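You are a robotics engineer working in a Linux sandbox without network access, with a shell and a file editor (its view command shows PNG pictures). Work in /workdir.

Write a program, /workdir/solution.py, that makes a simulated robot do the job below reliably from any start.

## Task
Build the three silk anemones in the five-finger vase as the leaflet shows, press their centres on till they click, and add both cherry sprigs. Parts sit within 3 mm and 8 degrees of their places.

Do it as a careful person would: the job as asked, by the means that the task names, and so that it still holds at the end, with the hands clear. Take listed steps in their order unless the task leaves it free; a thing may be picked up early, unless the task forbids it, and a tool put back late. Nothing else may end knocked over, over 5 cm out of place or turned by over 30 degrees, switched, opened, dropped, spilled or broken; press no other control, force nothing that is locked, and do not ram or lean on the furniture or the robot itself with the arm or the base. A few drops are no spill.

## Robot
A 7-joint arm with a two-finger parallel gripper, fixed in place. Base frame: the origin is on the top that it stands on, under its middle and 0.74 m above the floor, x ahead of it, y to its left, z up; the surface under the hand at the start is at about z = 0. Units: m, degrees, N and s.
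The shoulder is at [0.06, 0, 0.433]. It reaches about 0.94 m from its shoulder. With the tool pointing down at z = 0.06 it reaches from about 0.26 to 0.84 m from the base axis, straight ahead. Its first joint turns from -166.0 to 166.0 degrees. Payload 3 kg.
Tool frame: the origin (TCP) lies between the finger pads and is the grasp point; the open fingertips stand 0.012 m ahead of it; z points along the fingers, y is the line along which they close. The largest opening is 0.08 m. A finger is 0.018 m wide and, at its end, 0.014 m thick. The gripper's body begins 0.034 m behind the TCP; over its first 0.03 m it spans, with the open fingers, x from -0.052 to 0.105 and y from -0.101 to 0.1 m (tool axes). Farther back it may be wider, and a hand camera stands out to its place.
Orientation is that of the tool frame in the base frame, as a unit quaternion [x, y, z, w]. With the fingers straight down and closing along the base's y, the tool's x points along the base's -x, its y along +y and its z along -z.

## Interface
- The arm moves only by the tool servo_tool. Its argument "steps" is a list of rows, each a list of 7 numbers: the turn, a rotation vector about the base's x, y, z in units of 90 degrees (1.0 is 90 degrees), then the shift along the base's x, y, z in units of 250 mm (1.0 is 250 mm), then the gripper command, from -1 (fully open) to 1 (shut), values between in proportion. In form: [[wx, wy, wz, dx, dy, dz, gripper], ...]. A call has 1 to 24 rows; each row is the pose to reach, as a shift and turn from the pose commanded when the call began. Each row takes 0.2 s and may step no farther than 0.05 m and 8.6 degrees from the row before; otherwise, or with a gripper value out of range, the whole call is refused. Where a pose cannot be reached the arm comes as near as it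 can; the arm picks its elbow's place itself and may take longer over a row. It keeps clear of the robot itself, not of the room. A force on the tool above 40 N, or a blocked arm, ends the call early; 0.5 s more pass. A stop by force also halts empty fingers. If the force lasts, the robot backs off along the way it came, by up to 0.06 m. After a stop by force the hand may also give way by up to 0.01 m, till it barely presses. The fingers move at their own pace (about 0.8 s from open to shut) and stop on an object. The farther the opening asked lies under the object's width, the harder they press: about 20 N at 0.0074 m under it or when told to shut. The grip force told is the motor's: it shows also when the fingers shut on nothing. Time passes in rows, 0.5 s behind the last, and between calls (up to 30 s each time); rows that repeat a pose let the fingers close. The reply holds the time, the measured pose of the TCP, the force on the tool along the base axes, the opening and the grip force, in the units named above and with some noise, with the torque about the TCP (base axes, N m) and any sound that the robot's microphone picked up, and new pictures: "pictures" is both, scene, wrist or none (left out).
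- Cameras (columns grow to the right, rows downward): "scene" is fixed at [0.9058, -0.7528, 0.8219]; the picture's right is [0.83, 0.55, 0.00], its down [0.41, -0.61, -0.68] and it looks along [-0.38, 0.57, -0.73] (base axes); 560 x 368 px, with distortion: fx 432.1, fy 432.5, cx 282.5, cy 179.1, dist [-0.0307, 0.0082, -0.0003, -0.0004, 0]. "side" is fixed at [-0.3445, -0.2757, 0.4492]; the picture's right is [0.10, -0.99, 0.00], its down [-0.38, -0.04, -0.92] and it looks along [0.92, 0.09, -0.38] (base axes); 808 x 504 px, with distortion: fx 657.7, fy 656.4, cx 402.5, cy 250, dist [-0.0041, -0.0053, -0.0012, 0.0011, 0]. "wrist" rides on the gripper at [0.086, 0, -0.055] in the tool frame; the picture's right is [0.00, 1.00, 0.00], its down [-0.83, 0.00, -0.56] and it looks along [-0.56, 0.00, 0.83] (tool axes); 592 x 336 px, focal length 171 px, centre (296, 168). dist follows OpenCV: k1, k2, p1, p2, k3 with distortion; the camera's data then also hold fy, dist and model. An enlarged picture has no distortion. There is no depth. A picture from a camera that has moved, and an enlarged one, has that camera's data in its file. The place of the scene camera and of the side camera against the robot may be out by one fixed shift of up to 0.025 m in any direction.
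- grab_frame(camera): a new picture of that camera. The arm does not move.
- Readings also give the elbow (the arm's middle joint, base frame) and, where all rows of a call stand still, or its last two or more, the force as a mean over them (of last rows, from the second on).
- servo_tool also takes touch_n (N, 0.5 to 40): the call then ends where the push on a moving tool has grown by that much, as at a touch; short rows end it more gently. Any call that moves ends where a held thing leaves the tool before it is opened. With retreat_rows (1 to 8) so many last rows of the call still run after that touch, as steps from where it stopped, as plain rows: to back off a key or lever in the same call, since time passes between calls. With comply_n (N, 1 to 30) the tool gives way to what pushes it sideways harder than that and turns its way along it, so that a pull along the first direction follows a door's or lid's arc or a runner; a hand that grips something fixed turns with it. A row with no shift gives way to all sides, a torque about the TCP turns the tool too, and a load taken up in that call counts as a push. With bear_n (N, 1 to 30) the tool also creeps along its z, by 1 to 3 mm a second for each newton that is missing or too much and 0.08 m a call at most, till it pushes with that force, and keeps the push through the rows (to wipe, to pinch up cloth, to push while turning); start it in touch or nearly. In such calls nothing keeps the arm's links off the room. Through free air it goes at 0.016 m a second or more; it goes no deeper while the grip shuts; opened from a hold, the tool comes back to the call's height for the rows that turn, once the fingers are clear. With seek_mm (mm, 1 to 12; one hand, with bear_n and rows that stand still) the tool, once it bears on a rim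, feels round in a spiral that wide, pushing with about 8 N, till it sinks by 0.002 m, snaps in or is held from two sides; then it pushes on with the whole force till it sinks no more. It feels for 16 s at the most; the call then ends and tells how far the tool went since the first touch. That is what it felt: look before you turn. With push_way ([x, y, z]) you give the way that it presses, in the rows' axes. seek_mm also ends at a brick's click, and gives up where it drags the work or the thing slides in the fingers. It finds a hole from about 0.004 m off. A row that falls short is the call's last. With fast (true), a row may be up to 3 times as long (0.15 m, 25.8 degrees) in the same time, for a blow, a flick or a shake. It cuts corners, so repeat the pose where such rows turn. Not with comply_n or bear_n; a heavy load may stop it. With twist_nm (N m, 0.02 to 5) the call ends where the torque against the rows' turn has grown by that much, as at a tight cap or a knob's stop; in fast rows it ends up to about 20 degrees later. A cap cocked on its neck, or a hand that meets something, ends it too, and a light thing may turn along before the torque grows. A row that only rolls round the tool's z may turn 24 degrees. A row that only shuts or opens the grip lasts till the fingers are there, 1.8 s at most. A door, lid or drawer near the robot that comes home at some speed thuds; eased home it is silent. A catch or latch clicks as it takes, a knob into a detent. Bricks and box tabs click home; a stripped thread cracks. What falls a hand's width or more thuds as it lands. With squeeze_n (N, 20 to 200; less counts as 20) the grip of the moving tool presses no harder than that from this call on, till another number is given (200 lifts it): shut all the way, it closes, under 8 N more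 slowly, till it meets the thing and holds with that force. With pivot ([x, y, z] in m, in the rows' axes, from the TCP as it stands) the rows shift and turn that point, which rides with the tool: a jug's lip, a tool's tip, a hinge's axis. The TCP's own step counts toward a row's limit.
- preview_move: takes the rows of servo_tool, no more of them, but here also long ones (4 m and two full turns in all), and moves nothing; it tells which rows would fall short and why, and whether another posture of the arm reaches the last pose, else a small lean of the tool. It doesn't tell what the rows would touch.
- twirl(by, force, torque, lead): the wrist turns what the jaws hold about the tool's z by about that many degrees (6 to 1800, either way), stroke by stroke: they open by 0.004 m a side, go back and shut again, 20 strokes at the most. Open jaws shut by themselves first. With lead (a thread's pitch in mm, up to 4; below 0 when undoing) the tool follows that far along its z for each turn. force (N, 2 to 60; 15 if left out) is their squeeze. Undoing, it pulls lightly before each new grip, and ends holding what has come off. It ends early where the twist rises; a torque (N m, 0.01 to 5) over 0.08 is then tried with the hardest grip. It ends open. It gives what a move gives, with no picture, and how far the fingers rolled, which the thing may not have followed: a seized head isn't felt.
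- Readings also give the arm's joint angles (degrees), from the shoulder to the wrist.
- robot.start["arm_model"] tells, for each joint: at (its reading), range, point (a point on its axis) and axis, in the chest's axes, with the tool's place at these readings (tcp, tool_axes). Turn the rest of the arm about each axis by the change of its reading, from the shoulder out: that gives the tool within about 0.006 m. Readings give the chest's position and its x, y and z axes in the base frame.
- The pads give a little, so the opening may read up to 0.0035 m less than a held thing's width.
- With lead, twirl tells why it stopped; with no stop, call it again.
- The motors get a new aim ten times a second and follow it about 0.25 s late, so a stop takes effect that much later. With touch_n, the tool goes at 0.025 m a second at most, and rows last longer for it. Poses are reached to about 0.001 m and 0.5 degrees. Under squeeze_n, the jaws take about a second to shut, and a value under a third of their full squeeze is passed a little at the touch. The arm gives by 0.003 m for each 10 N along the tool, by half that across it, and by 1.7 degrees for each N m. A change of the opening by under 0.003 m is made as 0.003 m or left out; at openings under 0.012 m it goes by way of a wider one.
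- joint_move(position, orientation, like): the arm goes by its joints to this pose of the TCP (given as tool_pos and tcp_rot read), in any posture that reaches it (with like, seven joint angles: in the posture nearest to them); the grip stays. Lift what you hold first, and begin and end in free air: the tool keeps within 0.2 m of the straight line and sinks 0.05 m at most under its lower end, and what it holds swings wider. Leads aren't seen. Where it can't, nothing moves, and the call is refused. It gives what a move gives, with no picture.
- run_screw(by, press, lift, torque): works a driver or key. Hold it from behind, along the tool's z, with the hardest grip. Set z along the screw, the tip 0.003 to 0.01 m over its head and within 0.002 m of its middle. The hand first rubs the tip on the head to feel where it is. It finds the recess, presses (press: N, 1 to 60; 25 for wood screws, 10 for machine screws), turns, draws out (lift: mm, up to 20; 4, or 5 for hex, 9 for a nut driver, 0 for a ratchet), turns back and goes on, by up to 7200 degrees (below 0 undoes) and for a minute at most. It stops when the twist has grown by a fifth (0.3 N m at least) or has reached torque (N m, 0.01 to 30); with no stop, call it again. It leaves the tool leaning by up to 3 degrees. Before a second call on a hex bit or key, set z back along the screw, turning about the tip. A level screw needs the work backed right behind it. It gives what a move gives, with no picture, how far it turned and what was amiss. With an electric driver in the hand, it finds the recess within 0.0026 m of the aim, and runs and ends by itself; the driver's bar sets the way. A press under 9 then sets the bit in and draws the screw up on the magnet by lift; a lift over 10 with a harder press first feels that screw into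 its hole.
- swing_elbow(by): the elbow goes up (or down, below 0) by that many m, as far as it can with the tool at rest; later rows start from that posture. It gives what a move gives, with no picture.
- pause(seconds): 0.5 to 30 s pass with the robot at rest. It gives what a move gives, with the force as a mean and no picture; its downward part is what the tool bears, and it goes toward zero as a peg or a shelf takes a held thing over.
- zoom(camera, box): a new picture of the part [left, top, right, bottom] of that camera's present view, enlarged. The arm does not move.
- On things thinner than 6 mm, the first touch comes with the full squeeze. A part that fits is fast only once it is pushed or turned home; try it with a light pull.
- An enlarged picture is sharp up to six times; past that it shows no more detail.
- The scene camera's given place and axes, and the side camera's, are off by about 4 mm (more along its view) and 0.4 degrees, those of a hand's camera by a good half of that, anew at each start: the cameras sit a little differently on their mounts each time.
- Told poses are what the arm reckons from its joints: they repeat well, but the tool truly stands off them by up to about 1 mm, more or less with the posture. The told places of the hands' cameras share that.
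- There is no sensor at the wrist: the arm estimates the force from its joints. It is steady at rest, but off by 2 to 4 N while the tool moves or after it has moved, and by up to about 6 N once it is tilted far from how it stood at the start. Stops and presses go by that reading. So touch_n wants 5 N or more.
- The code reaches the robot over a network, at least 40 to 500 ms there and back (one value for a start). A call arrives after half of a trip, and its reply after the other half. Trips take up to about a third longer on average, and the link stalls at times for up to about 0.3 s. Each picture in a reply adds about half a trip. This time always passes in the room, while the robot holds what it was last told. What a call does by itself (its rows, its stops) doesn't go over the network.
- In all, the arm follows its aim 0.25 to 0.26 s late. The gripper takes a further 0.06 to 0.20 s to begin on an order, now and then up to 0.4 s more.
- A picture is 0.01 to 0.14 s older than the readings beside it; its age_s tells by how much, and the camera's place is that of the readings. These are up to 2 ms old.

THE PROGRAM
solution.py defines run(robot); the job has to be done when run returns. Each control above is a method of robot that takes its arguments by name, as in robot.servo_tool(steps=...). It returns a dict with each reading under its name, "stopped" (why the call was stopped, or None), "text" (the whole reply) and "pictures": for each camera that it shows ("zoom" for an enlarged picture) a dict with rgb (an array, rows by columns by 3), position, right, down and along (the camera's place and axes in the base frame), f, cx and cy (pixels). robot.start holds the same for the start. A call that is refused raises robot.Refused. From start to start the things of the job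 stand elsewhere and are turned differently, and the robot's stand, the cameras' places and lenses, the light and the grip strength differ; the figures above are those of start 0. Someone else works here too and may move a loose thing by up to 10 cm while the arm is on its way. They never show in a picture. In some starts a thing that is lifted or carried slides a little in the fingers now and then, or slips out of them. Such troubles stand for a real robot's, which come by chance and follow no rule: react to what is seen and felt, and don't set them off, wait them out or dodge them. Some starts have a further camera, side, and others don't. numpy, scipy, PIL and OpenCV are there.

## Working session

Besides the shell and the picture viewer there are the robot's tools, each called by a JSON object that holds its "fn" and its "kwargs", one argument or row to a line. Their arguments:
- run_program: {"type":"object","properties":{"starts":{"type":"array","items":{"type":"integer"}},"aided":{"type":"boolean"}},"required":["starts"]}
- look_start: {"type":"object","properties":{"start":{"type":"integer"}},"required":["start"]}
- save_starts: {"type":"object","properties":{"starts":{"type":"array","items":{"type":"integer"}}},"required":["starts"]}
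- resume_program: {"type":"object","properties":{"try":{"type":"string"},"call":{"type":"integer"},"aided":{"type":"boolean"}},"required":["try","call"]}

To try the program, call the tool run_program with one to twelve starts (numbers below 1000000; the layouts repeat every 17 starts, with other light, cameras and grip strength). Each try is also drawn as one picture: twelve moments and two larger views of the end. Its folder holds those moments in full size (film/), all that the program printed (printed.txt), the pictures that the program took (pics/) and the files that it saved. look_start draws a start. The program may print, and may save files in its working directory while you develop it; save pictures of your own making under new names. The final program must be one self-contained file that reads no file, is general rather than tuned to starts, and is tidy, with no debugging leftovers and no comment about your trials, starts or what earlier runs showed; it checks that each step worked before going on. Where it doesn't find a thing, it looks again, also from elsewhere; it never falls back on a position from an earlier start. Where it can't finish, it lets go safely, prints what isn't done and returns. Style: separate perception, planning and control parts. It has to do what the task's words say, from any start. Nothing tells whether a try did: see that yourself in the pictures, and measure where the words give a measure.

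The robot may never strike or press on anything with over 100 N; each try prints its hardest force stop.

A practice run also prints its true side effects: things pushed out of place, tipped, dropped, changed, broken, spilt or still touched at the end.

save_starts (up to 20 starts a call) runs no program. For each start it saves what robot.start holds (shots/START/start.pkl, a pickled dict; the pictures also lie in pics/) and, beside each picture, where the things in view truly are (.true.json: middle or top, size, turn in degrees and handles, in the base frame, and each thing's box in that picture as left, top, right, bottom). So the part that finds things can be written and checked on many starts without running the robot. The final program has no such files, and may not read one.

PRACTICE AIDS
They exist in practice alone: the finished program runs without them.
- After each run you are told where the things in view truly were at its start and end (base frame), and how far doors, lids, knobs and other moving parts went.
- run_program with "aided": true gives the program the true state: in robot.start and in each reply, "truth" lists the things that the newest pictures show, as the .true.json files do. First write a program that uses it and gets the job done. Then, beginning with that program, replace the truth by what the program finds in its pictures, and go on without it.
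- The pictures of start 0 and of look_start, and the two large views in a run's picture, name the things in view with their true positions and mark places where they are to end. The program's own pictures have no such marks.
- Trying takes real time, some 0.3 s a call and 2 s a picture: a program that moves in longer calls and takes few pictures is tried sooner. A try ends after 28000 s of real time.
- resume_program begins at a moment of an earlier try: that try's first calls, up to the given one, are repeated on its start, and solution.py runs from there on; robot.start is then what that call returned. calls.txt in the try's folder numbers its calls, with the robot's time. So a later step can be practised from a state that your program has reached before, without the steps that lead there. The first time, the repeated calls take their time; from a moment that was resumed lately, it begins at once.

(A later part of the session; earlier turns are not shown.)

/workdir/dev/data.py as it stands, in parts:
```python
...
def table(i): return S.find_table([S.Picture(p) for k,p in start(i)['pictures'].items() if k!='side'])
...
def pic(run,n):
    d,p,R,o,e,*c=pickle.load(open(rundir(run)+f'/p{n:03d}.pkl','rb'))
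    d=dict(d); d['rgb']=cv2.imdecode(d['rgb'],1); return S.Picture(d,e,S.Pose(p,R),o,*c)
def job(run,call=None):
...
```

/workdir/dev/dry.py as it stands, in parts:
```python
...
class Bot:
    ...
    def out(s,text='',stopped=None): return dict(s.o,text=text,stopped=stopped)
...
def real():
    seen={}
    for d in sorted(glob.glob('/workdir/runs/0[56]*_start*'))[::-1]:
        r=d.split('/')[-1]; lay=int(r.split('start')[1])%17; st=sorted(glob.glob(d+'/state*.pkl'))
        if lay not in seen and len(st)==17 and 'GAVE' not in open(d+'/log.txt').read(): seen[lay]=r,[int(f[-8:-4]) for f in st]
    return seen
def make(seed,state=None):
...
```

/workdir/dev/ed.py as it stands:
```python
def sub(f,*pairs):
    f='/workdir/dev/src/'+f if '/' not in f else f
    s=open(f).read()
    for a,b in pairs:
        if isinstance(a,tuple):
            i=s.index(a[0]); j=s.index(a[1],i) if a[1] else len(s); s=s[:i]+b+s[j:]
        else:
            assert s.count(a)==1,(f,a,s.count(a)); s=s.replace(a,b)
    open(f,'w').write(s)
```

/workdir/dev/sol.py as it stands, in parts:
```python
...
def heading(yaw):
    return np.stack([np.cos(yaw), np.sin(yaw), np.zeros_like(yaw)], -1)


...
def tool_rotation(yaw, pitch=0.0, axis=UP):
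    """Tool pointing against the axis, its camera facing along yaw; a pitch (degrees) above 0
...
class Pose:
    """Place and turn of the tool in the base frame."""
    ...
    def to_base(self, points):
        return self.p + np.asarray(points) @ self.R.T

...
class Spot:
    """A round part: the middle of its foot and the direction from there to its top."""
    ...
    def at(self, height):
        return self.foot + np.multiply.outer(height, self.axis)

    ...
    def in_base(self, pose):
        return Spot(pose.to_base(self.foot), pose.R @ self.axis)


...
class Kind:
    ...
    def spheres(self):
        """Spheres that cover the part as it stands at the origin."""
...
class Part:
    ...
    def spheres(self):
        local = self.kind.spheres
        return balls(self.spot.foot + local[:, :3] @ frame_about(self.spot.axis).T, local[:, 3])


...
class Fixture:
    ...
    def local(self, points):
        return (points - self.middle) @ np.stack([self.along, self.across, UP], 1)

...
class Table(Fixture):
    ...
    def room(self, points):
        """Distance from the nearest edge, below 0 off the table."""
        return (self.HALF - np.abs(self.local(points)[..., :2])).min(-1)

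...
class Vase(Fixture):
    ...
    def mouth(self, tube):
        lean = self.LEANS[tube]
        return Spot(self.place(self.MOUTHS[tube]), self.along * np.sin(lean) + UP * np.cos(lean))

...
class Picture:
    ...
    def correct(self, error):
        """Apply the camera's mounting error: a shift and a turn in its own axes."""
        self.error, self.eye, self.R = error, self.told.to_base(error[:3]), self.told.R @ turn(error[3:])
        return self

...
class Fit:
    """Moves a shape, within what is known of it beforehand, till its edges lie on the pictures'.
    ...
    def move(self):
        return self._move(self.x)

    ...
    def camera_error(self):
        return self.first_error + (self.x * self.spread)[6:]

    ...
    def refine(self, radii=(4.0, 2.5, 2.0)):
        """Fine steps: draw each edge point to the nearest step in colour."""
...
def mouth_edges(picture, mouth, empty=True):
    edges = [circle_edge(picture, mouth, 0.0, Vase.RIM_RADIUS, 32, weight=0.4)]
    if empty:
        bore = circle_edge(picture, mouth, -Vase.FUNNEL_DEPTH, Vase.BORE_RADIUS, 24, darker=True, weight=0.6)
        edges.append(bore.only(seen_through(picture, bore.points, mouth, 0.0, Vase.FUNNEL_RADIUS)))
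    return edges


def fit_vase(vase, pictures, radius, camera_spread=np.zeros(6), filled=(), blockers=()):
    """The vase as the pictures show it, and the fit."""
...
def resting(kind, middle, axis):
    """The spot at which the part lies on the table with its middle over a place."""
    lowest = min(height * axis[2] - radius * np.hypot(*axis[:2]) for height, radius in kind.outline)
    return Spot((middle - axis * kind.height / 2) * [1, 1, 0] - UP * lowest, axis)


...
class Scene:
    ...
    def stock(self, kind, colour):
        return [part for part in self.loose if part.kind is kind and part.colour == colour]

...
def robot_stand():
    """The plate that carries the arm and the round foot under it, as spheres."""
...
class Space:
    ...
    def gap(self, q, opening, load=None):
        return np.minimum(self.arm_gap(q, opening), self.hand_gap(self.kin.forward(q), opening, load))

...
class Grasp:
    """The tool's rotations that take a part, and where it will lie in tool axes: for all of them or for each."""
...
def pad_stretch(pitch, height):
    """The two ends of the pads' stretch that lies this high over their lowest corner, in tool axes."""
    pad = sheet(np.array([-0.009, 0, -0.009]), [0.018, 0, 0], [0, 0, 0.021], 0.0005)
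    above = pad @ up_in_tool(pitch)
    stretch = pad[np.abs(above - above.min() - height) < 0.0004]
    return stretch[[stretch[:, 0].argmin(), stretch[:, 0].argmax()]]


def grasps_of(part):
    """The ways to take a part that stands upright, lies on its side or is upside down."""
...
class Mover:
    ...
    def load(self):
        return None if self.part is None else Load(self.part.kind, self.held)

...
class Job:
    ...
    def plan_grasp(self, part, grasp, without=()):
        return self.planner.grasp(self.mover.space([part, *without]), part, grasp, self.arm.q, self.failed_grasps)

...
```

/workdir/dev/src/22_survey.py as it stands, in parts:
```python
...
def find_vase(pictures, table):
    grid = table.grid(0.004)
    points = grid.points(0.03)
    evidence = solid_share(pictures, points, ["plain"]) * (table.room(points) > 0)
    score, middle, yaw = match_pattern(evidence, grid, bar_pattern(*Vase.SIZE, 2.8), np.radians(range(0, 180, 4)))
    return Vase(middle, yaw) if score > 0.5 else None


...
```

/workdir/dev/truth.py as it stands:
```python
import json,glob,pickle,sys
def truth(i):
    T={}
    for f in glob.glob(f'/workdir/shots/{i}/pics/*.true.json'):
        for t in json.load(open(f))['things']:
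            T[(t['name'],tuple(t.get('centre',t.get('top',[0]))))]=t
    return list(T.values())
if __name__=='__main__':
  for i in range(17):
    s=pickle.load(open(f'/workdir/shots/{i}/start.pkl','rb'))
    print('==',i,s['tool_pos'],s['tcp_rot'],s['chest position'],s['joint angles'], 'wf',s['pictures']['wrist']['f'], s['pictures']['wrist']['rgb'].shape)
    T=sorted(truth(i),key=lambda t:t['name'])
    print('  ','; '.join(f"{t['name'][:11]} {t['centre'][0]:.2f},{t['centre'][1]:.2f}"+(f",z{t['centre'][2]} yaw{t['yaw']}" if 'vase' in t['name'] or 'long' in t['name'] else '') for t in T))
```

View /workdir/dev/m.png

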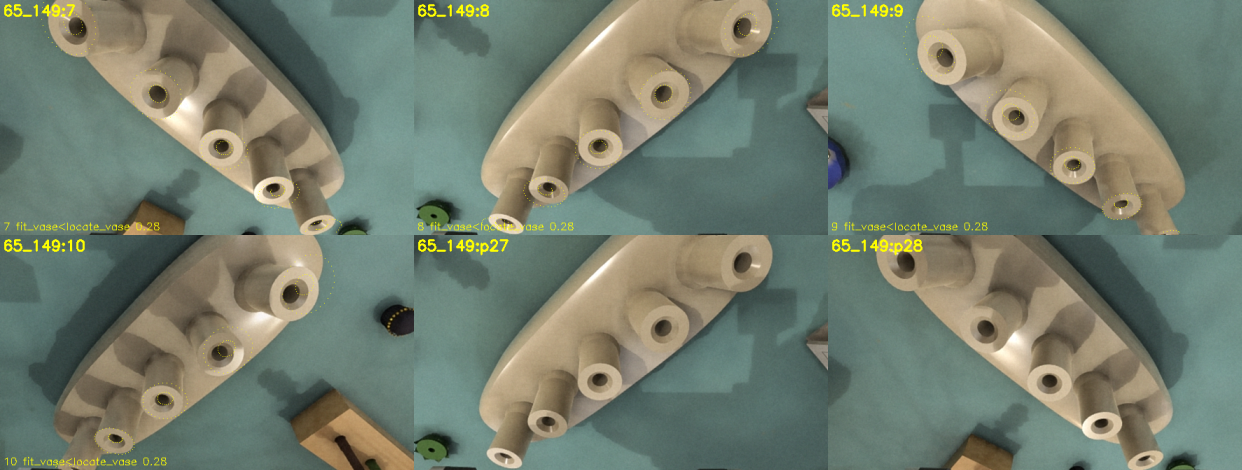

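```bash
cd /workdir/dev; cat data.py; cat > t_vase.py <<'E'
from data import *
import sys,re
np.set_printoptions(precision=2,suppress=True,linewidth=200)
run='065_start149'
j=job(run,int(sorted(glob.glob(f'/workdir/runs/{run}/state*'))[0][-8:-4])); print(j.scene.vase,j.arm.camera_error*1e3)
for ids in ([7,8,9,10],[17,18,19,20],[27,28,29,30]):
    ov=[pic(run,i) for i in range(ids[0]-6,ids[0])]
    v=S.find_vase(ov,j.scene.table); print('first',v, (v.middle-j.scene.vase.middle)*1e3)
    ps=[pic(run,i) for i in ids]
    vv,fit=S.fit_vase(v,ps,0.012,np.array([0.003]*3+[0.12]*3))
    print(ids,np.round(fit.supports,2),(vv.middle-j.scene.vase.middle)*1e3,fit.camera_error*1e3)
    for k in range(4):
        fit.refine(); print('  ',np.round(fit.supports,2),(fit.move.to_base(v.middle)-j.scene.vase.middle)*1e3,fit.camera_error*1e3)
E
python3 t_vase.py; sed -n '/^def find_vase/,/^def /p' src/22_survey.py
```

```text
import pickle,glob,sys,numpy as np,cv2,importlib
sys.path.insert(0,'/workdir/dev')
import sol as S
from truth import truth
def start(i): return pickle.load(open(f'/workdir/shots/{i}/start.pkl','rb'))
def survey(i):
    f=glob.glob(f'/workdir/runs/00[78]_start{i}/survey.pkl')[0]
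    return [S.Picture(d,None,S.Pose(p,R),o) for d,p,R,o in pickle.load(open(f,'rb'))]
def table(i): return S.find_table([S.Picture(p) for k,p in start(i)['pictures'].items() if k!='side'])
def mont(ims,cols,scale=1,name='/workdir/dev/m.png'):
    ims=[cv2.resize(i,None,fx=scale,fy=scale,interpolation=cv2.INTER_AREA if scale<1 else cv2.INTER_CUBIC) if scale!=1 else i for i in ims]
    H=max(i.shape[0] for i in ims); W=max(i.shape[1] for i in ims)
    rows=(len(ims)+cols-1)//cols
    out=np.zeros((H*rows,W*cols,3),np.uint8)
    for k,i in enumerate(ims): out[k//cols*H:k//cols*H+i.shape[0],k%cols*W:k%cols*W+i.shape[1]]=i
    cv2.imwrite(name,out[:,:,::-1])
def dots(p,pts,im=None,col=(255,255,0),r=0):
    im=p.rgb.copy() if im is None else im
    for u,v in p.project(np.reshape(pts,(-1,3))):
        if abs(u)<1e4 and abs(v)<1e4: cv2.circle(im,(int(u),int(v)),r,col,1)
    return im
def old(f,err=None,opening=0.08):
    d=pickle.load(open('/workdir/runs/'+f+'.pkl','rb'))
    return S.Picture(d,err,S.Pose(np.array(d['tool_pos']),np.array(d['tool_R'])) if 'tool_R' in d else None,opening)
def show(p,edges,k=1,im=None,col=(255,255,0)):
    im=cv2.resize(p.rgb,None,fx=k,fy=k,interpolation=cv2.INTER_CUBIC) if im is None else im
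    for e in edges:
        for u,v in p.project(e.points)*k:
            if abs(u)<1e4 and abs(v)<1e4: cv2.circle(im,(int(u),int(v)),0 if k<2 else 1,(255,0,255) if e.rough else col,-1)
    return im
KINDS={k.name:k for k in (S.LONG_STEM,S.SHORT_STEM,S.SPRIG,S.CALYX,S.LARGE_RING,S.SMALL_RING,S.CENTRE)}
def rundir(run): return '/workdir/runs/'+run if isinstance(run,str) else glob.glob(f'/workdir/runs/{run:03d}_*')[0]
def pic(run,n):
    d,p,R,o,e,*c=pickle.load(open(rundir(run)+f'/p{n:03d}.pkl','rb'))
    d=dict(d); d['rgb']=cv2.imdecode(d['rgb'],1); return S.Picture(d,e,S.Pose(p,R),o,*c)
def job(run,call=None):
    import fake
    d=rundir(run); i=int(d.split('start')[1].split('_')[0])%17
    f=sorted(glob.glob(d+'/state*.pkl'))[-1] if call is None else d+f'/state{call:04d}.pkl'
    st=pickle.load(open(f,'rb')); j=S.Job(fake.Fake(i)); s=j.scene
    t=st['table']; s.table=S.Table(t['middle'],t['yaw'] if 'yaw' in t else np.arctan2(t['along'][1],t['along'][0]))
    for k,c in (('vase',S.Vase),('rack',S.Rack),('leaflet',S.Leaflet)): setattr(s,k,st[k] and c(*st[k]))
    P=lambda p:S.Part(KINDS[p[0]],p[1],S.Spot(p[2],p[3]),p[4])
    s.loose=[P(p) for p in st['loose']]; s.stacks=[[P(p) for p in x] for x in st['stacks']]
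    j.arm.camera_error=st['err']; j.arm.q=st['q']; j.arm.cast=st.get('cast'); return j
Vase(middle=array([ 0.36, -0.18,  0.  ]), yaw=np.float64(1.6829878910250549)) [ 1.8  -2.53 -8.59  5.25 -3.2  -2.43]
first Vase(middle=array([ 0.36, -0.19,  0.  ]), yaw=np.float64(1.6860429934601122)) [ 0.91 -8.46  0.  ]
[7, 8, 9, 10] [0.29 0.33 0.38 0.38] [ 0.   -1.33  0.  ] [ 1.38 -3.35 -3.89  0.37 -0.63 -0.55]
   [0.81 0.87 0.83 0.82] [0.06 0.13 0.  ] [ 1.81 -2.78 -8.65  4.42 -3.16 -2.23]
   [0.84 0.87 0.87 0.85] [0.05 0.14 0.  ] [ 1.83 -2.74 -8.68  4.68 -3.25 -2.3 ]
   [0.84 0.87 0.87 0.85] [0.05 0.14 0.  ] [ 1.82 -2.74 -8.68  4.7  -3.23 -2.29]
   [0.84 0.87 0.87 0.85] [0.06 0.14 0.  ] [ 1.83 -2.74 -8.68  4.71 -3.25 -2.3 ]
first Vase(middle=array([ 0.36, -0.19,  0.  ]), yaw=np.float64(1.694522824273075)) [ 1.47 -8.83  0.  ]
[17, 18, 19, 20] [0.37 0.31 0.44 0.46] [-0.01 -1.05  0.  ] [ 1.63 -3.33 -4.76 -0.8  -1.22 -0.9 ]
   [0.82 0.87 0.88 0.84] [-0.13  0.04  0.  ] [ 2.03 -2.78 -8.73  3.58 -4.23 -2.98]
   [0.79 0.87 0.88 0.86] [-0.13  0.04  0.  ] [ 2.04 -2.77 -8.74  3.59 -4.24 -3.  ]
   [0.81 0.87 0.88 0.86] [-0.13  0.04  0.  ] [ 2.05 -2.77 -8.74  3.64 -4.33 -3.05]
   [0.8  0.87 0.88 0.86] [-0.13  0.04  0.  ] [ 2.04 -2.78 -8.75  3.57 -4.24 -2.99]
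first Vase(middle=array([ 0.36, -0.19,  0.  ]), yaw=np.float64(1.6896177843867282)) [ 0.92 -8.47  0.  ]
[27, 28, 29, 30] [0.78 0.81 0.69 0.69] [0. 0. 0.] [ 1.8  -2.53 -8.59  5.25 -3.2  -2.43]
   [0.87 0.85 0.87 0.85] [-0.    0.07  0.  ] [ 1.73 -2.39 -8.84  6.3  -2.73 -2.14]
   [0.86 0.85 0.87 0.85] [-0.    0.07  0.  ] [ 1.73 -2.39 -8.84  6.31 -2.71 -2.13]
   [0.87 0.86 0.88 0.85] [-0.    0.07  0.  ] [ 1.73 -2.39 -8.84  6.33 -2.71 -2.13]
   [0.87 0.85 0.87 0.85] [-0.    0.07  0.  ] [ 1.73 -2.39 -8.84  6.31 -2.7  -2.12]
def find_vase(pictures, table):
    grid = table.grid(0.004)
    points = grid.points(0.03)
    evidence = solid_share(pictures, points, ["plain"]) * (table.room(points) > 0)
    score, middle, yaw = match_pattern(evidence, grid, bar_pattern(*Vase.SIZE, 2.8), np.radians(range(0, 180, 4)))
    return Vase(middle, yaw) if score > 0.5 else None


def find_rack(pictures, table, vase):
```

```bash
cd /workdir/dev; export OMP_NUM_THREADS=1 OPENBLAS_NUM_THREADS=1; sed -n 1,130p src/20_pictures.py; cat > t_vase2.py <<'E'
from data import *
np.set_printoptions(precision=2,suppress=True,linewidth=200)
E=[]
for d in sorted(glob.glob('/workdir/runs/0[4-6]*_start*')):
    st=sorted(glob.glob(d+'/state*.pkl'))
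    if st:
        e=pickle.load(open(st[0],'rb'))['err']; E.append(np.r_[e[:3]*1e3,np.degrees(e[3:])])
E=np.unique(np.array(E).round(1),axis=0); print(len(E),E.mean(0),E.std(0),np.abs(E).max(0)); print(np.sort(E[:,2]))
E
python3 t_vase2.py
```

```text
# ======================================================================================
# Perception: pictures and colours
# ======================================================================================

# For each colour, the margins by which the tones a and b lie inside its bounds.
COLOURS = {
    "table": lambda a, b: [(a - 0.075) / 0.05, (b + 0.24) / 0.08, (0.16 - b) / 0.1, (a + b + 0.05) / 0.07],
    "red": lambda a, b: [(-0.5 - a) / 0.3, (b + 0.38) / 0.1, (0.2 - b) / 0.08],
    "blue": lambda a, b: [(b - 0.24) / 0.16, (a + 0.08) / 0.1],
    "green": lambda a, b: [(-0.25 - b) / 0.12, (a - 0.06) / 0.08],
    "pink": lambda a, b: [(-0.25 - a) / 0.12, (a + 0.85) / 0.2, (b + 0.01) / 0.06],
    "wood": lambda a, b: [(-0.04 - a) / 0.08, (-0.3 - b) / 0.1],
    "bark": lambda a, b: [(-0.12 - a) / 0.1, (0.02 - b) / 0.1],
    "gold": lambda a, b: [(-0.04 - a) / 0.08, (-0.55 - b) / 0.15],
    "dark": lambda a, b: [(0.03 - a) / 0.06, (a + 0.35) / 0.08, (b + 0.2) / 0.08, (0.3 - b) / 0.08],
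    "plain": lambda a, b: [(0.075 - a) / 0.05, (a + 0.3) / 0.08, (b + 0.38) / 0.08, (0.26 - b) / 0.08],
}


class Picture:
    """A picture with its camera. Pixel coordinates have the first pixel's middle at (0.5, 0.5)."""

    def __init__(self, data, error=None, tool=None, opening=None, cast=None):
        self.data, self.tool, self.opening, self.cast = data, tool, opening, cast
        self.rgb = np.asarray(data["rgb"])
        self.size = np.array(self.rgb.shape[1::-1], float)
        self.focal = np.array([data["f"], data.get("fy", data["f"])], float)
        self.centre = np.array([data["cx"], data["cy"]], float)
        self.dist = data.get("dist")
        self._colours = {}
        u, _, v = np.linalg.svd(np.stack([data["right"], data["down"], data["along"]], 1))
        self.told = Pose(np.array(data["position"], float), u @ v)
        self.correct(np.zeros(6) if error is None else error)

    def correct(self, error):
        """Apply the camera's mounting error: a shift and a turn in its own axes."""
        self.error, self.eye, self.R = error, self.told.to_base(error[:3]), self.told.R @ turn(error[3:])
        return self

    def project(self, points):
        local = (np.asarray(points) - self.eye) @ self.R
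        xy = local[..., :2] / np.maximum(local[..., 2:], 1e-4)
        if self.dist is not None:
            k1, k2, p1, p2, k3 = self.dist
            x, y = np.moveaxis(np.clip(xy, -1.6, 1.6), -1, 0)
            r2 = x * x + y * y
            xy = xy * (1 + r2 * (k1 + r2 * (k2 + r2 * k3)))[..., None] + np.stack(
                [2 * p1 * x * y + p2 * (r2 + 2 * x * x), p1 * (r2 + 2 * y * y) + 2 * p2 * x * y], -1)
        return self.centre + self.focal * xy

    def rays(self, uv):
        xy = (np.asarray(uv) - self.centre) / self.focal
        return unit(np.concatenate([xy, np.ones_like(xy[..., :1])], -1) @ self.R.T)

    def on_plane(self, uv, point, normal=UP):
        rays = self.rays(uv)
        return self.eye + rays * (((point - self.eye) @ normal) / (rays @ normal))[..., None]

    def inside(self, uv, border=1.0):
        return np.all((uv > border) & (uv < self.size - border), -1)

    def scale(self, point):
        """Pixels for a metre at this point."""
        return self.focal[0] / max((point - self.eye) @ self.R[:, 2], 1e-3)

    def sample(self, image, uv):
        """Values of an image of this picture's size at many places."""
        flat = np.clip(np.reshape(uv, (-1, 2)) - 0.5, -9, 9000).astype(np.float32)
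        count, width = len(flat), 512
        flat = np.resize(flat, (-(-max(count, 1) // width), width, 2))
        values = cv2.remap(image, flat, None, cv2.INTER_LINEAR, borderMode=cv2.BORDER_REPLICATE)
        return values.reshape((-1,) + image.shape[2:])[:count].reshape(np.shape(uv)[:-1] + image.shape[2:])

    def behind_hand(self, points, grow=0.0006):
        """Which points the robot's own fingers or hand cover in this picture."""
        hidden = np.zeros(np.shape(points)[:-1], bool)
        if self.tool is None:
            return hidden
        eye = self.tool.to_tool(self.eye)
        way = self.tool.to_tool(points) - eye
        way = np.where(np.abs(way) < 1e-9, 1e-9, way)
        for low, high in hand_boxes(self.opening)[:7]:
            a, b = (low - grow - eye) / way, (high + grow - eye) / way
            enter, leave = np.minimum(a, b).max(-1), np.maximum(a, b).min(-1)
            hidden |= (enter < leave) & (enter > 0) & (enter < 1)
        return hidden

    def mask_of(self, spheres, grow):
        """An image that is 1 where the spheres show."""
        mask = np.zeros(self.rgb.shape[:2], np.float32)
        depths = (spheres[:, :3] - self.eye) @ self.R[:, 2]
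        for uv, radius, depth in zip(self.project(spheres[:, :3]), spheres[:, 3] + grow, depths):
            if depth > 0.03:
                cv2.circle(mask, (int(uv[0]), int(uv[1])), int(radius * self.focal[0] / depth + 0.5), 1, -1)
        return mask

    @cached_property
    def smooth(self):
        return cv2.GaussianBlur(self.rgb.astype(np.float32), (0, 0), 0.7)

    @cached_property
    def raw_tones(self):
        """Log of green over red, of blue over green and of the brightest channel."""
        logs = np.log(self.smooth + 4)
        return np.dstack([logs[..., 1] - logs[..., 0], logs[..., 2] - logs[..., 1], logs.max(2)])

    def own_cast(self):
        """How far the tones of the table, the greenest wide surface in view, are off their due."""
        a, b = self.raw_tones[..., 0], self.raw_tones[..., 1]
        teal = (a > 0.05) & (np.abs(b) < 0.22) & (a + b > -0.06)
        if teal.mean() < 0.03:
            return np.zeros(3)
        teal &= a > np.percentile(a[teal], 85) - 0.1
        return np.array([np.median(a[teal]) - 0.22, np.median(b[teal]) + 0.05, 0.0])

    @cached_property
    def tones(self):
        return (self.raw_tones - (self.own_cast() if self.cast is None else self.cast)).astype(np.float32)

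    def colour(self, name):
        """1 where the picture clearly has this colour, 0 where it clearly has not."""
        if name not in self._colours:
            margins = COLOURS[name](self.tones[..., 0], self.tones[..., 1])
            self._colours[name] = np.clip(0.5 + np.minimum.reduce(margins) / 2, 0, 1).astype(np.float32)
        return self._colours[name]

    def colour_at(self, name, points, unseen=np.nan):
        uv = self.project(points)
        return np.where(self.inside(uv), self.sample(self.colour(name), uv), unseen)
78 [ 0.14 -0.34  0.85 -0.03 -0.01  0.02] [1.32 1.26 3.2  0.14 0.15 0.17] [4.9 3.7 8.6 0.5 0.7 1.2]
[-8.6 -5.4 -5.  -5.  -4.8 -3.6 -3.1 -3.1 -3.  -2.8 -2.8 -2.6 -2.4 -1.9 -1.8 -1.5 -1.4 -1.3 -1.1 -1.  -0.9 -0.9 -0.9 -0.9 -0.7 -0.6 -0.6 -0.6 -0.5 -0.5 -0.4 -0.3 -0.1 -0.   0.1  0.4  0.5  0.8  0.8
  0.9  1.   1.1  1.1  1.2  1.2  1.4  1.5  1.7  1.9  1.9  2.1  2.3  2.5  2.5  2.5  2.6  2.7  3.1  3.7  3.8  3.9  4.   4.   4.   4.2  4.3  4.6  4.7  4.8  5.   5.1  5.2  5.3  5.6  5.8  6.1  6.4  8.4]
```

```bash
cd /workdir/dev; export OMP_NUM_THREADS=1 OPENBLAS_NUM_THREADS=1; cat > t_vase3.py <<'E'
from data import *
import time
np.set_printoptions(precision=2,suppress=True,linewidth=200)
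r=np.random.default_rng(int(sys.argv[1]))
def fv(vase,pictures,radius,cs,mode):
    def edges_of(picture, move):
        return [edge for tube in range(5) for edge in S.mouth_edges(picture, vase.mouth(tube).in_base(move), True)]
    spread = [radius, radius, 0, 0, 0, 300 * radius]
    fit = S.Fit(edges_of, pictures, S.Pose(vase.middle, np.eye(3)), spread, cs)
    if mode==0: fit.run(radius).refine()
    if mode==1: fit.run(radius).refine().refine().refine()
    if mode==2: fit.run(radius).refine((8,8,6,6,4,4,3,2.5,2,2))
    if mode==3: fit.run(radius).refine((12,12,9,9,6,6,4,4,3,2.5,2,2))
    return fit
res=[]
for d in sorted(glob.glob('/workdir/runs/06[35]_start*'))[int(sys.argv[1])::2]:
    run=d.split('/')[-1]; st=sorted(glob.glob(d+'/state*.pkl')); 
    if not st: continue
    j=job(run,int(st[0][-8:-4])); e=j.arm.camera_error
    for z in (-0.012,0.012):
        want=np.r_[r.normal(0,0.002,2),z]; off=np.r_[r.normal(0,0.006,2),0]; row=[]
        for mode in range(4):
            ps=[pic(run,i) for i in (7,8,9,10)]
            for p in ps: p.told=S.Pose(p.told.to_base(e[:3]-want),p.told.R); p.correct(np.zeros(6))
            fit=fv(S.Vase(j.scene.vase.middle+off,j.scene.vase.yaw+0.01),ps,0.012,np.array([0.003]*3+[0.12]*3),mode)
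            row.append((min(fit.supports),np.linalg.norm(fit.camera_error[:3]-want)*1e3))
        print(run,z,' | '.join('%.2f %.1f'%x for x in row),flush=True)
E
(timeout 500 python3 t_vase3.py 0 > a.txt & timeout 500 python3 t_vase3.py 1 > b.txt; wait); cat a.txt b.txt
```

```text
063_start133 -0.012 0.26 8.1 | 0.27 5.7 | 0.82 0.0 | 0.83 0.0
063_start133 0.012 0.22 11.4 | 0.23 10.7 | 0.83 0.0 | 0.82 0.0
063_start135 -0.012 0.27 7.4 | 0.71 0.3 | 0.85 0.0 | 0.85 0.0
063_start135 0.012 0.24 10.7 | 0.23 9.8 | 0.85 0.0 | 0.84 0.0
063_start137 -0.012 0.24 8.2 | 0.28 5.5 | 0.83 0.0 | 0.83 0.0
063_start137 0.012 0.23 11.5 | 0.22 10.8 | 0.83 0.0 | 0.83 0.0
063_start139 -0.012 0.25 6.3 | 0.84 0.0 | 0.84 0.0 | 0.84 0.0
063_start139 0.012 0.19 13.3 | 0.19 13.2 | 0.84 0.0 | 0.84 0.0
063_start141 -0.012 0.21 7.6 | 0.85 0.0 | 0.85 0.0 | 0.85 0.0
063_start141 0.012 0.22 6.1 | 0.85 0.0 | 0.85 0.0 | 0.85 0.0
063_start144 -0.012 0.19 9.8 | 0.33 5.6 | 0.86 0.0 | 0.86 0.0
063_start144 0.012 0.21 7.6 | 0.86 0.0 | 0.86 0.0 | 0.86 0.0
065_start146 -0.012 0.30 7.9 | 0.31 6.7 | 0.85 0.0 | 0.85 0.0
065_start146 0.012 0.21 11.6 | 0.24 11.3 | 0.85 0.0 | 0.84 0.0
065_start148 -0.012 0.17 6.8 | 0.82 0.0 | 0.81 0.0 | 0.81 0.0
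065_start148 0.012 0.32 3.6 | 0.81 0.0 | 0.81 0.0 | 0.81 0.0
065_start150 -0.012 0.10 9.0 | 0.10 9.9 | 0.12 6.4 | 0.86 0.0
065_start150 0.012 0.24 9.6 | 0.34 4.3 | 0.86 0.0 | 0.86 0.0
065_start152 -0.012 0.05 9.7 | 0.09 8.1 | 0.81 0.0 | 0.82 0.0
065_start152 0.012 0.22 7.0 | 0.82 0.0 | 0.82 0.0 | 0.81 0.0
065_start154 -0.012 0.22 9.3 | 0.29 5.6 | 0.84 0.0 | 0.84 0.0
065_start154 0.012 0.24 11.5 | 0.24 11.0 | 0.84 0.0 | 0.84 0.0
065_start156 -0.012 0.19 6.4 | 0.79 0.0 | 0.78 0.0 | 0.78 0.0
065_start156 0.012 0.16 9.9 | 0.17 8.1 | 0.78 0.0 | 0.78 0.0
063_start134 -0.012 0.19 8.5 | 0.25 6.1 | 0.80 0.0 | 0.80 0.0
063_start134 0.012 0.18 11.9 | 0.18 11.9 | 0.80 0.0 | 0.80 0.0
063_start136 -0.012 0.28 6.3 | 0.86 0.0 | 0.86 0.0 | 0.86 0.0
063_start136 0.012 0.20 10.3 | 0.30 5.3 | 0.86 0.0 | 0.86 0.0
063_start138 -0.012 0.23 8.2 | 0.50 0.5 | 0.79 0.0 | 0.79 0.0
063_start138 0.012 0.21 12.0 | 0.22 12.0 | 0.78 0.0 | 0.78 0.0
063_start140 -0.012 0.22 8.3 | 0.44 0.6 | 0.83 0.0 | 0.83 0.0
063_start140 0.012 0.15 11.3 | 0.15 9.7 | 0.36 0.6 | 0.83 0.0
063_start142 -0.012 0.26 7.3 | 0.81 0.0 | 0.83 0.0 | 0.82 0.0
063_start142 0.012 0.18 9.5 | 0.36 3.1 | 0.83 0.0 | 0.83 0.0
065_start145 -0.012 0.29 7.5 | 0.30 6.0 | 0.84 0.0 | 0.85 0.0
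065_start145 0.012 0.22 12.3 | 0.21 10.3 | 0.84 0.0 | 0.85 0.0
065_start147 -0.012 0.28 6.4 | 0.84 0.0 | 0.83 0.0 | 0.84 0.0
065_start147 0.012 0.29 5.3 | 0.84 0.0 | 0.83 0.0 | 0.83 0.0
065_start149 -0.012 0.28 6.6 | 0.84 0.2 | 0.84 0.2 | 0.84 0.2
065_start149 0.012 0.26 8.7 | 0.82 0.3 | 0.84 0.2 | 0.85 0.2
065_start151 -0.012 0.24 7.5 | 0.77 0.0 | 0.80 0.0 | 0.79 0.0
065_start151 0.012 0.21 12.6 | 0.21 12.6 | 0.80 0.0 | 0.80 0.0
065_start153 -0.012 0.28 6.9 | 0.86 0.0 | 0.86 0.0 | 0.86 0.0
065_start153 0.012 0.23 8.4 | 0.85 0.0 | 0.86 0.0 | 0.86 0.0
065_start155 -0.012 0.23 8.1 | 0.27 5.6 | 0.83 0.0 | 0.83 0.0
065_start155 0.012 0.21 11.2 | 0.21 10.9 | 0.83 0.0 | 0.83 0.0
```

```bash
cd /workdir/dev; python3 - <<'E'
from ed import sub
sub('24_fit.py',('''    fit.refine()
    return Vase(''','''    fit.refine((12, 12, 9, 9, 6, 6, 4, 4, 3, 2.5, 2, 2) if camera_spread.any() else (4, 2.5, 2))
    return Vase('''))
E
./build.sh dbg.py 2>&1 | tail -2; cat build.sh; sed -n 1,215p src/30_kinematics.py
```

```text
cat: dbg.py: No such file or directory
#!/bin/bash
# build.sh [extra files appended]  -> solution.py ; dev/sol.py is the same without extras
cd /workdir; cat dev/src/[0-9]*.py > dev/sol.py; cat dev/sol.py "$@" > solution.py; python3 -c "import ast;ast.parse(open('/workdir/solution.py').read())"

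# ======================================================================================
# Planning: the arm's kinematics and its shape
# ======================================================================================

def spins(axis, angles):
    """Rotations about one axis by many angles."""
    x, y, z = axis
    k = np.array([[0, -z, y], [z, 0, -x], [-y, x, 0]])
    angles = np.asarray(angles)[..., None, None]
    return np.eye(3) + np.sin(angles) * k + (1 - np.cos(angles)) * (k @ k)


def apply(rotations, vectors):
    return (rotations @ np.asarray(vectors)[..., None])[..., 0]


def swing(axis, start, end):
    """Angle about the axis that turns start towards end."""
    start, end = (v - np.multiply.outer(v @ axis, axis) for v in (start, end))
    return np.arctan2(np.cross(start, end) @ axis, np.sum(start * end, -1))


def swings_to_dot(axis, vector, other, value):
    """Both angles about the axis after which vector . other is the value; NaN if none."""
    fixed = (vector @ axis) * (other @ axis)
    size = np.linalg.norm(np.cross(vector, axis), axis=-1) * np.linalg.norm(np.cross(other, axis), axis=-1)
    ratio = (value - fixed) / np.maximum(size, 1e-12)
    spread = np.where(np.abs(ratio) <= 1, np.arccos(np.clip(ratio, -1, 1)), np.nan)
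    middle = swing(axis, vector, other)
    return middle + spread, middle - spread


class Kinematics:
    """Forward and inverse kinematics from the arm's own description; angles in radians."""

    SQUARE = np.radians([0.0, 0.0, 0.0, 90.0, 0.0, 90.0, 0.0])   # upper arm up, forearm level
    ROLLS = np.radians(np.arange(-204.0, 119.0, 4.0))
    # Spheres round the links in the square posture: link, middle from the shoulder, radius.
    SPHERES = np.array([
        (0, 0.0, 0.0, -0.305, 0.074), (0, 0.0, 0.0, -0.27, 0.078), (0, 0.0, 0.0, -0.235, 0.078),
        (0, -0.07, 0.0, -0.29, 0.085), (0, 0.0, 0.0, -0.195, 0.075),
        (0, 0.0, 0.0, -0.15, 0.07), (1, 0.0, -0.02, -0.08, 0.064), (1, 0.0, -0.03, 0.0, 0.063),
        (1, 0.0, -0.075, 0.0, 0.06), (2, 0.0, 0.03, 0.0, 0.063), (2, 0.0, 0.075, 0.0, 0.06),
        (2, 0.0, 0.02, 0.08, 0.064), (2, 0.0, 0.0, 0.16, 0.062),
        (3, 0.0, 0.0, 0.23, 0.065), (3, 0.083, 0.06, 0.316, 0.062), (4, 0.083, -0.06, 0.316, 0.062),
        (4, 0.17, 0.0, 0.398, 0.065), (5, 0.24, 0.0, 0.398, 0.06), (5, 0.3, 0.05, 0.398, 0.05),
        (5, 0.35, 0.08, 0.398, 0.04), (5, 0.4, 0.085, 0.398, 0.04), (5, 0.4665, 0.078, 0.398, 0.056),
        (5, 0.4665, 0.035, 0.398, 0.056), (6, 0.4665, -0.005, 0.398, 0.056),
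        (6, 0.51, -0.005, 0.398, 0.056), (6, 0.5545, 0.0, 0.435, 0.05), (6, 0.5545, 0.0, 0.385, 0.05)])
    TRUNK, FOREARM = slice(0, 13), slice(18, None)

    def __init__(self, start):
        model = start["arm_model"]
        chest = Pose(np.array(start["chest position"]), np.array(start["chest axes"]).T)
        self.limits = np.radians(model["range"])
        self.rest = np.radians(model["at"])
        self.points = chest.to_base(model["point"])
        self.axes = unit(np.array(model["axis"]) @ chest.R.T)
        self.tool = Pose(chest.to_base(model["tcp"]), chest.R @ np.array(model["tool_axes"]).T)
        R, t = self.links(self.SQUARE)
        self.tool = Pose(R[7] @ self.tool.p + t[7], R[7] @ self.tool.R)
        self.points, self.axes = apply(R[:7], self.points) + t[:7], apply(R[:7], self.axes)
        self.rest = self.SQUARE
        self.shoulder, self.elbow, self.wrist = self.points[[1, 3, 5]]

    def links(self, q):
        """Turn and shift of the base and of each link."""
        q = np.asarray(q)
        R, t = [np.broadcast_to(np.eye(3), q.shape[:-1] + (3, 3))], [np.zeros(q.shape[:-1] + (3,))]
        for i in range(7):
            step = spins(self.axes[i], q[..., i] - self.rest[i])
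            t.append(t[-1] + apply(R[-1], self.points[i] - step @ self.points[i]))
            R.append(R[-1] @ step)
        return np.stack(R, -3), np.stack(t, -2)

    def forward(self, q):
        R, t = self.links(q)
        return Pose(R[..., 7, :, :] @ self.tool.p + t[..., 7, :], R[..., 7, :, :] @ self.tool.R)

    def spheres(self, q):
        R, t = self.links(q)
        link = self.SPHERES[:, 0].astype(int)
        return apply(R[..., link, :, :], self.shoulder + self.SPHERES[:, 1:4]) + t[..., link, :]

    def inverse(self, pose, margin=np.radians(1.5), rolls=ROLLS):
        """The postures that reach the pose, one row each, sampled over the last joint."""
        a, shoulder, wrist = self.axes, self.shoulder, self.wrist
        whole = pose.R @ self.tool.R.T
        undo = spins(a[6], -rolls)
        R = whole @ undo
        centre = pose.p + (self.points[6] + undo @ (wrist - self.points[6]) - self.tool.p) @ whole.T
        upper, fore = shoulder - self.elbow, wrist - self.elbow
        span = np.sum((centre - shoulder) ** 2, -1)
        bends = swings_to_dot(a[3], fore, upper, (upper @ upper + fore @ fore - span) / 2)
        seen = apply(np.swapaxes(R, -1, -2), shoulder - centre)
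        found = []
        for q4 in bends:
            R4 = spins(a[3], q4)
            held = self.elbow + np.swapaxes(R4, -1, -2) @ upper - wrist
            for q6 in swings_to_dot(a[5], seen, a[4], held @ a[4]):
                R6 = spins(a[5], q6)
                q5 = swing(a[4], apply(R6, seen), held)
                R123 = R @ np.swapaxes(R4 @ spins(a[4], q5) @ R6, -1, -2)
                arm = R123 @ a[2]
                for q2 in swings_to_dot(a[1], a[2], a[0], arm @ a[0]):
                    R2 = spins(a[1], q2)
                    q1 = swing(a[0], R2 @ a[2], arm)
                    rest = np.swapaxes(spins(a[0], q1) @ R2, -1, -2) @ R123
                    q3 = swing(a[2], a[1], rest @ a[1])
                    found.append(np.stack([q1, q2, q3, q4, q5, q6, rolls], -1))
        q = np.concatenate(found) + self.SQUARE
        middle = self.limits.mean(1)
        q = (q - middle + np.pi) % (2 * np.pi) - np.pi + middle
        return q[np.all((q > self.limits[:, 0] + margin) & (q < self.limits[:, 1] - margin), 1)]

    def strain(self, q):
        """Low for an upright, untwisted posture that is far from the joints' ends."""
        room = np.minimum(q - self.limits[:, 0], self.limits[:, 1] - q)
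        tight = np.maximum(0, 1 - room / np.radians(10)) ** 2
        stretched = np.maximum(0, 1 - (q[..., 3] - np.radians(27)) / np.radians(25)) ** 2
        lean = np.sin(q[..., 1]) * np.sin(q[..., 2])
        return 0.25 * q[..., 2] ** 2 + 6 * lean ** 2 + 0.6 * q[..., 4] ** 2 + tight.sum(-1) + stretched


def hand_boxes(opening):
    """The hand as boxes in the tool frame: low corner and high corner. The first two are the pads."""
    y = opening / 2
    fingers = [((-0.009, y, -0.009), (0.009, y + 0.015, 0.012)),
               ((-0.0105, y, -0.02), (0.0105, y + 0.023, -0.005)),
               ((-0.0105, y, -0.036), (0.0105, y + 0.027, -0.018))]
    boxes = []
    for low, high in fingers:
        boxes += [(low, high), ((low[0], -high[1], low[2]), (high[0], -low[1], high[2]))]
    return np.array(boxes + [
        ((-0.021, -0.102, -0.125), (0.021, 0.104, -0.034)), ((-0.031, -0.05, -0.11), (0.031, 0.05, -0.06)),
        ((-0.053, -0.03, -0.082), (-0.02, 0.03, -0.044)), ((0.074, -0.014, -0.085), (0.107, 0.014, -0.046)),
        ((0.02, -0.007, -0.102), (0.08, 0.007, -0.068)), ((-0.044, -0.044, -0.17), (0.044, 0.044, -0.106)),
        ((0.0, -0.086, -0.152), (0.075, 0.0, -0.106))])


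CORNERS = np.array([(i, j, k) for i in (0, 1) for j in (0, 1) for k in (0, 1)])


def box_gaps(boxes, points):
    """Distance from each point to the nearest of the boxes."""
    best = np.full(points.shape[:-1], np.inf, np.float32)
    coordinates = np.moveaxis(points, -1, 0).astype(np.float32, order="C")
    for box in boxes.astype(np.float32):
        np.minimum(best, sum((x - np.clip(x, low, high)) ** 2 for x, low, high in zip(coordinates, *box)), out=best)
    return np.sqrt(best)


@dataclass
class Load:
    """A held part, in tool axes."""
    kind: Kind
    held: Spot

    @cached_property
    def points(self):
        return np.vstack([circle(self.held.at(height), self.held.axis, radius, 12)
                          for height, radius in self.kind.outline])

    def gaps(self, points):
        height = (points - self.held.foot) @ self.held.axis
        out = np.linalg.norm(points - self.held.at(height), axis=-1)
        return np.min([np.hypot(np.maximum(out - max(a, b), 0), height - np.clip(height, low, high))
                       for (low, a), (high, b) in zip(self.kind.outline, self.kind.outline[1:])], 0)


STAND = ((-0.24, -0.13, 0.07), (0.155, 0.22, 0.1))   # the plate that carries the arm, as a box


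def robot_stand():
    """The plate that carries the arm and the round foot under it, as spheres."""
    low, high = np.array(STAND) + [[0.004], [-0.004]]
    length, width, thickness = np.diag(high - low)
    sides = [sheet(corner, edge, thickness, 0.012) for corner, edge in
             ((low, length), (low, width), (low + width, length), (low + length, width))]
    top = sheet(low + 0.011, length * 0.94, width * 0.94, 0.024)
    foot = circle(np.array([0.0, 0.0, 0.035]), UP, 0.105, 36)
    mast = segment([-0.19, 0.17, 0.1], [-0.19, 0.17, 0.9], 0.04)
    return np.vstack([balls(np.vstack(sides), 0.007), balls(top, 0.018), balls(foot, 0.03), balls(mast, 0.04)])


class Space:
    """Obstacles (spheres, walls, the table top and the arm's stand) and the gaps that the robot keeps from them."""

    ARM_MARGIN = 0.012       # extra room for the links, as the arm picks its elbow's place itself
    OWN_MARGIN = 0.03        # the arm stops by itself when it comes this near its own trunk
    TABLE_CREDIT = 0.004     # the table's height is known better than the places of things

    def __init__(self, kinematics, spheres, walls=(), table=None):
        self.kin, self.walls, self.table = kinematics, list(walls), table
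        self.spheres = np.vstack([robot_stand(), np.reshape(spheres, (-1, 4))])

    def _near(self, points, reach):
        points = points.reshape(-1, 3)
        centres = self.spheres[:, :3]
        inside = np.all((centres > points.min(0) - reach) & (centres < points.max(0) + reach), 1)
        return self.spheres[inside]

    def hand_gap(self, poses, opening, load=None, low_pads=False):
        """Least gap of the hand and its load for each of many poses."""
        boxes = hand_boxes(opening)
        own = np.vstack([*boxes[:, CORNERS, np.arange(3)]] + ([load.points] if load else []))
        bounds = np.array([(own.min(0), own.max(0))])
        corners = poses.p[:, None] + own @ np.swapaxes(poses.R, 1, 2)
        gap = corners[..., 2].min(1) + self.TABLE_CREDIT
        if low_pads:    # they may go right down to the table
            gap = np.where(gap > self.TABLE_CREDIT - 0.001, corners[:, 16:, 2].min(1) + self.TABLE_CREDIT, 0.0)
        for point, normal in self.walls:
            gap = np.minimum(gap, ((corners - point) @ normal).min(1))
        for at in range(0, len(gap), 32):
```

```bash
cd /workdir/dev; ./build.sh dev/dbg.py; export OMP_NUM_THREADS=1 OPENBLAS_NUM_THREADS=1; cat > t_rod.py <<'E'
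from dry import *
from itertools import product
R=real(); print(sorted(R))
def rod_grasps(part,heights,offs,pitches=(0,-20,20,-35,-48)):
    spot=part.spot; yaw=np.arctan2(spot.axis[1],spot.axis[0]); out=[]
    for pitch in pitches:
      for h in heights:
        turns=S.tool_rotation(yaw+np.radians([o+s for o in offs for s in (0,180)]),pitch); axes=spot.axis@turns
        mid=S.pad_stretch(pitch,np.clip(spot.at(h)[2]-0.001,0.002,0.009)).mean(0)
        out.append(S.Grasp(S.Spot(mid-axes*h,axes),turns))
    return out
for seed in range(int(sys.argv[1]),int(sys.argv[1])+int(sys.argv[2])):
    r=np.random.default_rng(seed); lay=sorted(R)[seed%len(R)]; k=16; j,b,_=make(0,(R[lay][0],R[lay][1][k])); s=j.scene; t0=time.process_time()
    part=s.stock(S.SPRIG,'pink')[0]; obs=np.vstack([s.spheres([part]),S.robot_stand()]); obs=obs[obs[:,2]-obs[:,3]<0.02]; part.sunk=0; a=part.middle*[1,1,0]
    while True:
        p=a+r.random()*(s.vase.middle-a)+r.normal(0,0.05,3)*[1,1,0]; part.spot=S.resting(S.SPRIG,p,S.heading(r.uniform(0,6.28)))
        if gap(part.spheres(),obs)>0.0 and s.table.room(p)>0.05: break
    res=[]
    for gs in (S.grasps_of(part),rod_grasps(part,(0.107,0.08,0.05,0.03,0.01),(0,)),rod_grasps(part,(0.05,0.03,0.01),(20,-20,40,-40)),rod_grasps(part,(0.107,0.08,),(25,-25)),rod_grasps(part,(0.05,0.03,0.01),(60,-60,))):
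        res.append(sum(bool(j.plan_grasp(part,g)) for g in gs))
    l=s.vase.local(np.array([part.spot.foot,part.spot.at(0.114)]))[:,:2]
    print(seed,lay,res,'vase',l.round(2).ravel(),'stand %.3f'%gap(part.spheres(),S.robot_stand()),'rack %.3f'%gap(part.spheres(),s.rack.spheres()),'%.0fs'%(time.process_time()-t0),flush=True)
E
(timeout 500 python3 t_rod.py 0 20 > a.txt & timeout 500 python3 t_rod.py 20 20 > b.txt; wait); cat a.txt b.txt
```

```text
[0, 1, 2, 3, 4, 5, 6, 7, 8, 9, 10, 11, 12, 13, 14, 15, 16]
0 0 [0, 0, 1, 0, 12] vase [ 0.07  0.09 -0.05  0.09] stand 0.148 rack 0.066 1s
1 1 [0, 0, 0, 0, 0] vase [-0.12 -0.05 -0.01 -0.07] stand 0.425 rack 0.040 1s
2 2 [8, 10, 7, 9, 7] vase [-0.11 -0.05 -0.04 -0.13] stand 0.378 rack 0.202 1s
3 3 [0, 0, 0, 0, 0] vase [-0.13  0.36 -0.07  0.26] stand -0.005 rack 0.039 1s
4 4 [0, 13, 15, 5, 15] vase [ 0.06  0.18 -0.01  0.27] stand 0.094 rack 0.009 2s
5 5 [5, 24, 15, 9, 15] vase [0.06 0.19 0.01 0.09] stand 0.247 rack 0.115 3s
6 6 [2, 7, 7, 4, 4] vase [0.2  0.18 0.11 0.11] stand 0.030 rack 0.078 1s
7 7 [0, 0, 2, 2, 5] vase [ 0.05  0.05 -0.06  0.09] stand 0.143 rack 0.085 1s
8 8 [0, 0, 4, 4, 4] vase [-0.21  0.12 -0.15  0.02] stand 0.066 rack 0.052 1s
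9 9 [0, 0, 0, 0, 0] vase [0.16 0.   0.06 0.07] stand 0.152 rack 0.034 1s
10 10 [1, 1, 4, 4, 11] vase [ 0.05  0.06 -0.05  0.11] stand 0.368 rack 0.217 1s
11 11 [0, 6, 12, 1, 13] vase [0.16 0.09 0.05 0.09] stand 0.212 rack 0.126 1s
12 12 [3, 3, 10, 4, 8] vase [-0.12  0.12 -0.02  0.17] stand 0.066 rack 0.037 1s
13 13 [0, 0, 0, 1, 0] vase [0.04 0.23 0.08 0.13] stand 0.013 rack 0.065 1s
14 14 [0, 0, 2, 0, 13] vase [-0.14  0.09 -0.03  0.09] stand 0.088 rack 0.036 1s
15 15 [14, 25, 15, 10, 12] vase [ 0.06  0.17 -0.05  0.16] stand 0.191 rack 0.027 3s
16 16 [0, 0, 0, 1, 9] vase [ 0.03  0.06 -0.08  0.08] stand 0.205 rack 0.023 1s
17 0 [0, 0, 0, 1, 0] vase [ 0.1   0.28 -0.02  0.27] stand -0.018 rack 0.004 1s
18 1 [3, 20, 15, 6, 13] vase [ 0.11 -0.15  0.02 -0.08] stand 0.414 rack 0.046 2s
19 2 [0, 0, 0, 1, 0] vase [0.01 0.05 0.11 0.09] stand 0.145 rack 0.000 1s
[0, 1, 2, 3, 4, 5, 6, 7, 8, 9, 10, 11, 12, 13, 14, 15, 16]
20 3 [0, 0, 0, 1, 0] vase [-0.11  0.2  -0.06  0.1 ] stand 0.098 rack 0.006 1s
21 4 [6, 4, 10, 10, 10] vase [-0.08  0.16 -0.17  0.1 ] stand 0.200 rack 0.002 1s
22 5 [14, 25, 15, 10, 15] vase [ 0.02  0.19 -0.09  0.16] stand 0.262 rack 0.105 4s
23 6 [0, 0, 3, 6, 3] vase [ 0.08  0.04 -0.02  0.1 ] stand 0.190 rack 0.162 1s
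24 7 [6, 6, 8, 10, 8] vase [-0.14 -0.05 -0.06 -0.12] stand 0.168 rack 0.066 1s
25 8 [6, 6, 2, 8, 1] vase [-0.08  0.05  0.01  0.13] stand 0.213 rack 0.031 1s
26 9 [9, 18, 12, 10, 5] vase [ 0.07 -0.04  0.06 -0.16] stand 0.219 rack 0.077 2s
27 10 [0, 6, 13, 0, 12] vase [ 0.12 -0.09  0.01 -0.05] stand 0.233 rack 0.095 1s
28 11 [4, 2, 0, 7, 8] vase [ 0.17 -0.11  0.07 -0.16] stand 0.073 rack 0.014 1s
29 12 [0, 0, 0, 0, 0] vase [ 0.19 -0.07  0.07 -0.05] stand 0.259 rack 0.288 1s
30 13 [0, 0, 3, 0, 4] vase [-0.09  0.12  0.    0.06] stand 0.143 rack 0.015 1s
31 14 [0, 1, 3, 1, 8] vase [-0.18  0.1  -0.06  0.09] stand 0.056 rack 0.036 1s
32 15 [14, 25, 14, 10, 8] vase [ 0.08  0.19 -0.04  0.2 ] stand 0.164 rack 0.012 2s
33 16 [0, 1, 5, 0, 8] vase [-0.17  0.08 -0.14 -0.03] stand 0.154 rack 0.032 1s
34 0 [0, 0, 0, 0, 3] vase [-0.03  0.07  0.08  0.05] stand 0.169 rack 0.093 1s
35 1 [9, 21, 15, 10, 15] vase [ 0.1  -0.1   0.07 -0.21] stand 0.399 rack 0.067 3s
36 2 [0, 3, 4, 0, 3] vase [-0.01  0.12  0.08  0.05] stand 0.185 rack 0.009 1s
37 3 [9, 25, 14, 9, 9] vase [ 0.08  0.18 -0.04  0.16] stand 0.108 rack 0.067 4s
38 4 [4, 8, 14, 7, 15] vase [-0.01  0.21  0.04  0.11] stand 0.154 rack 0.020 2s
39 5 [7, 20, 15, 9, 15] vase [-0.01  0.13  0.01  0.24] stand 0.220 rack 0.052 3s
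```

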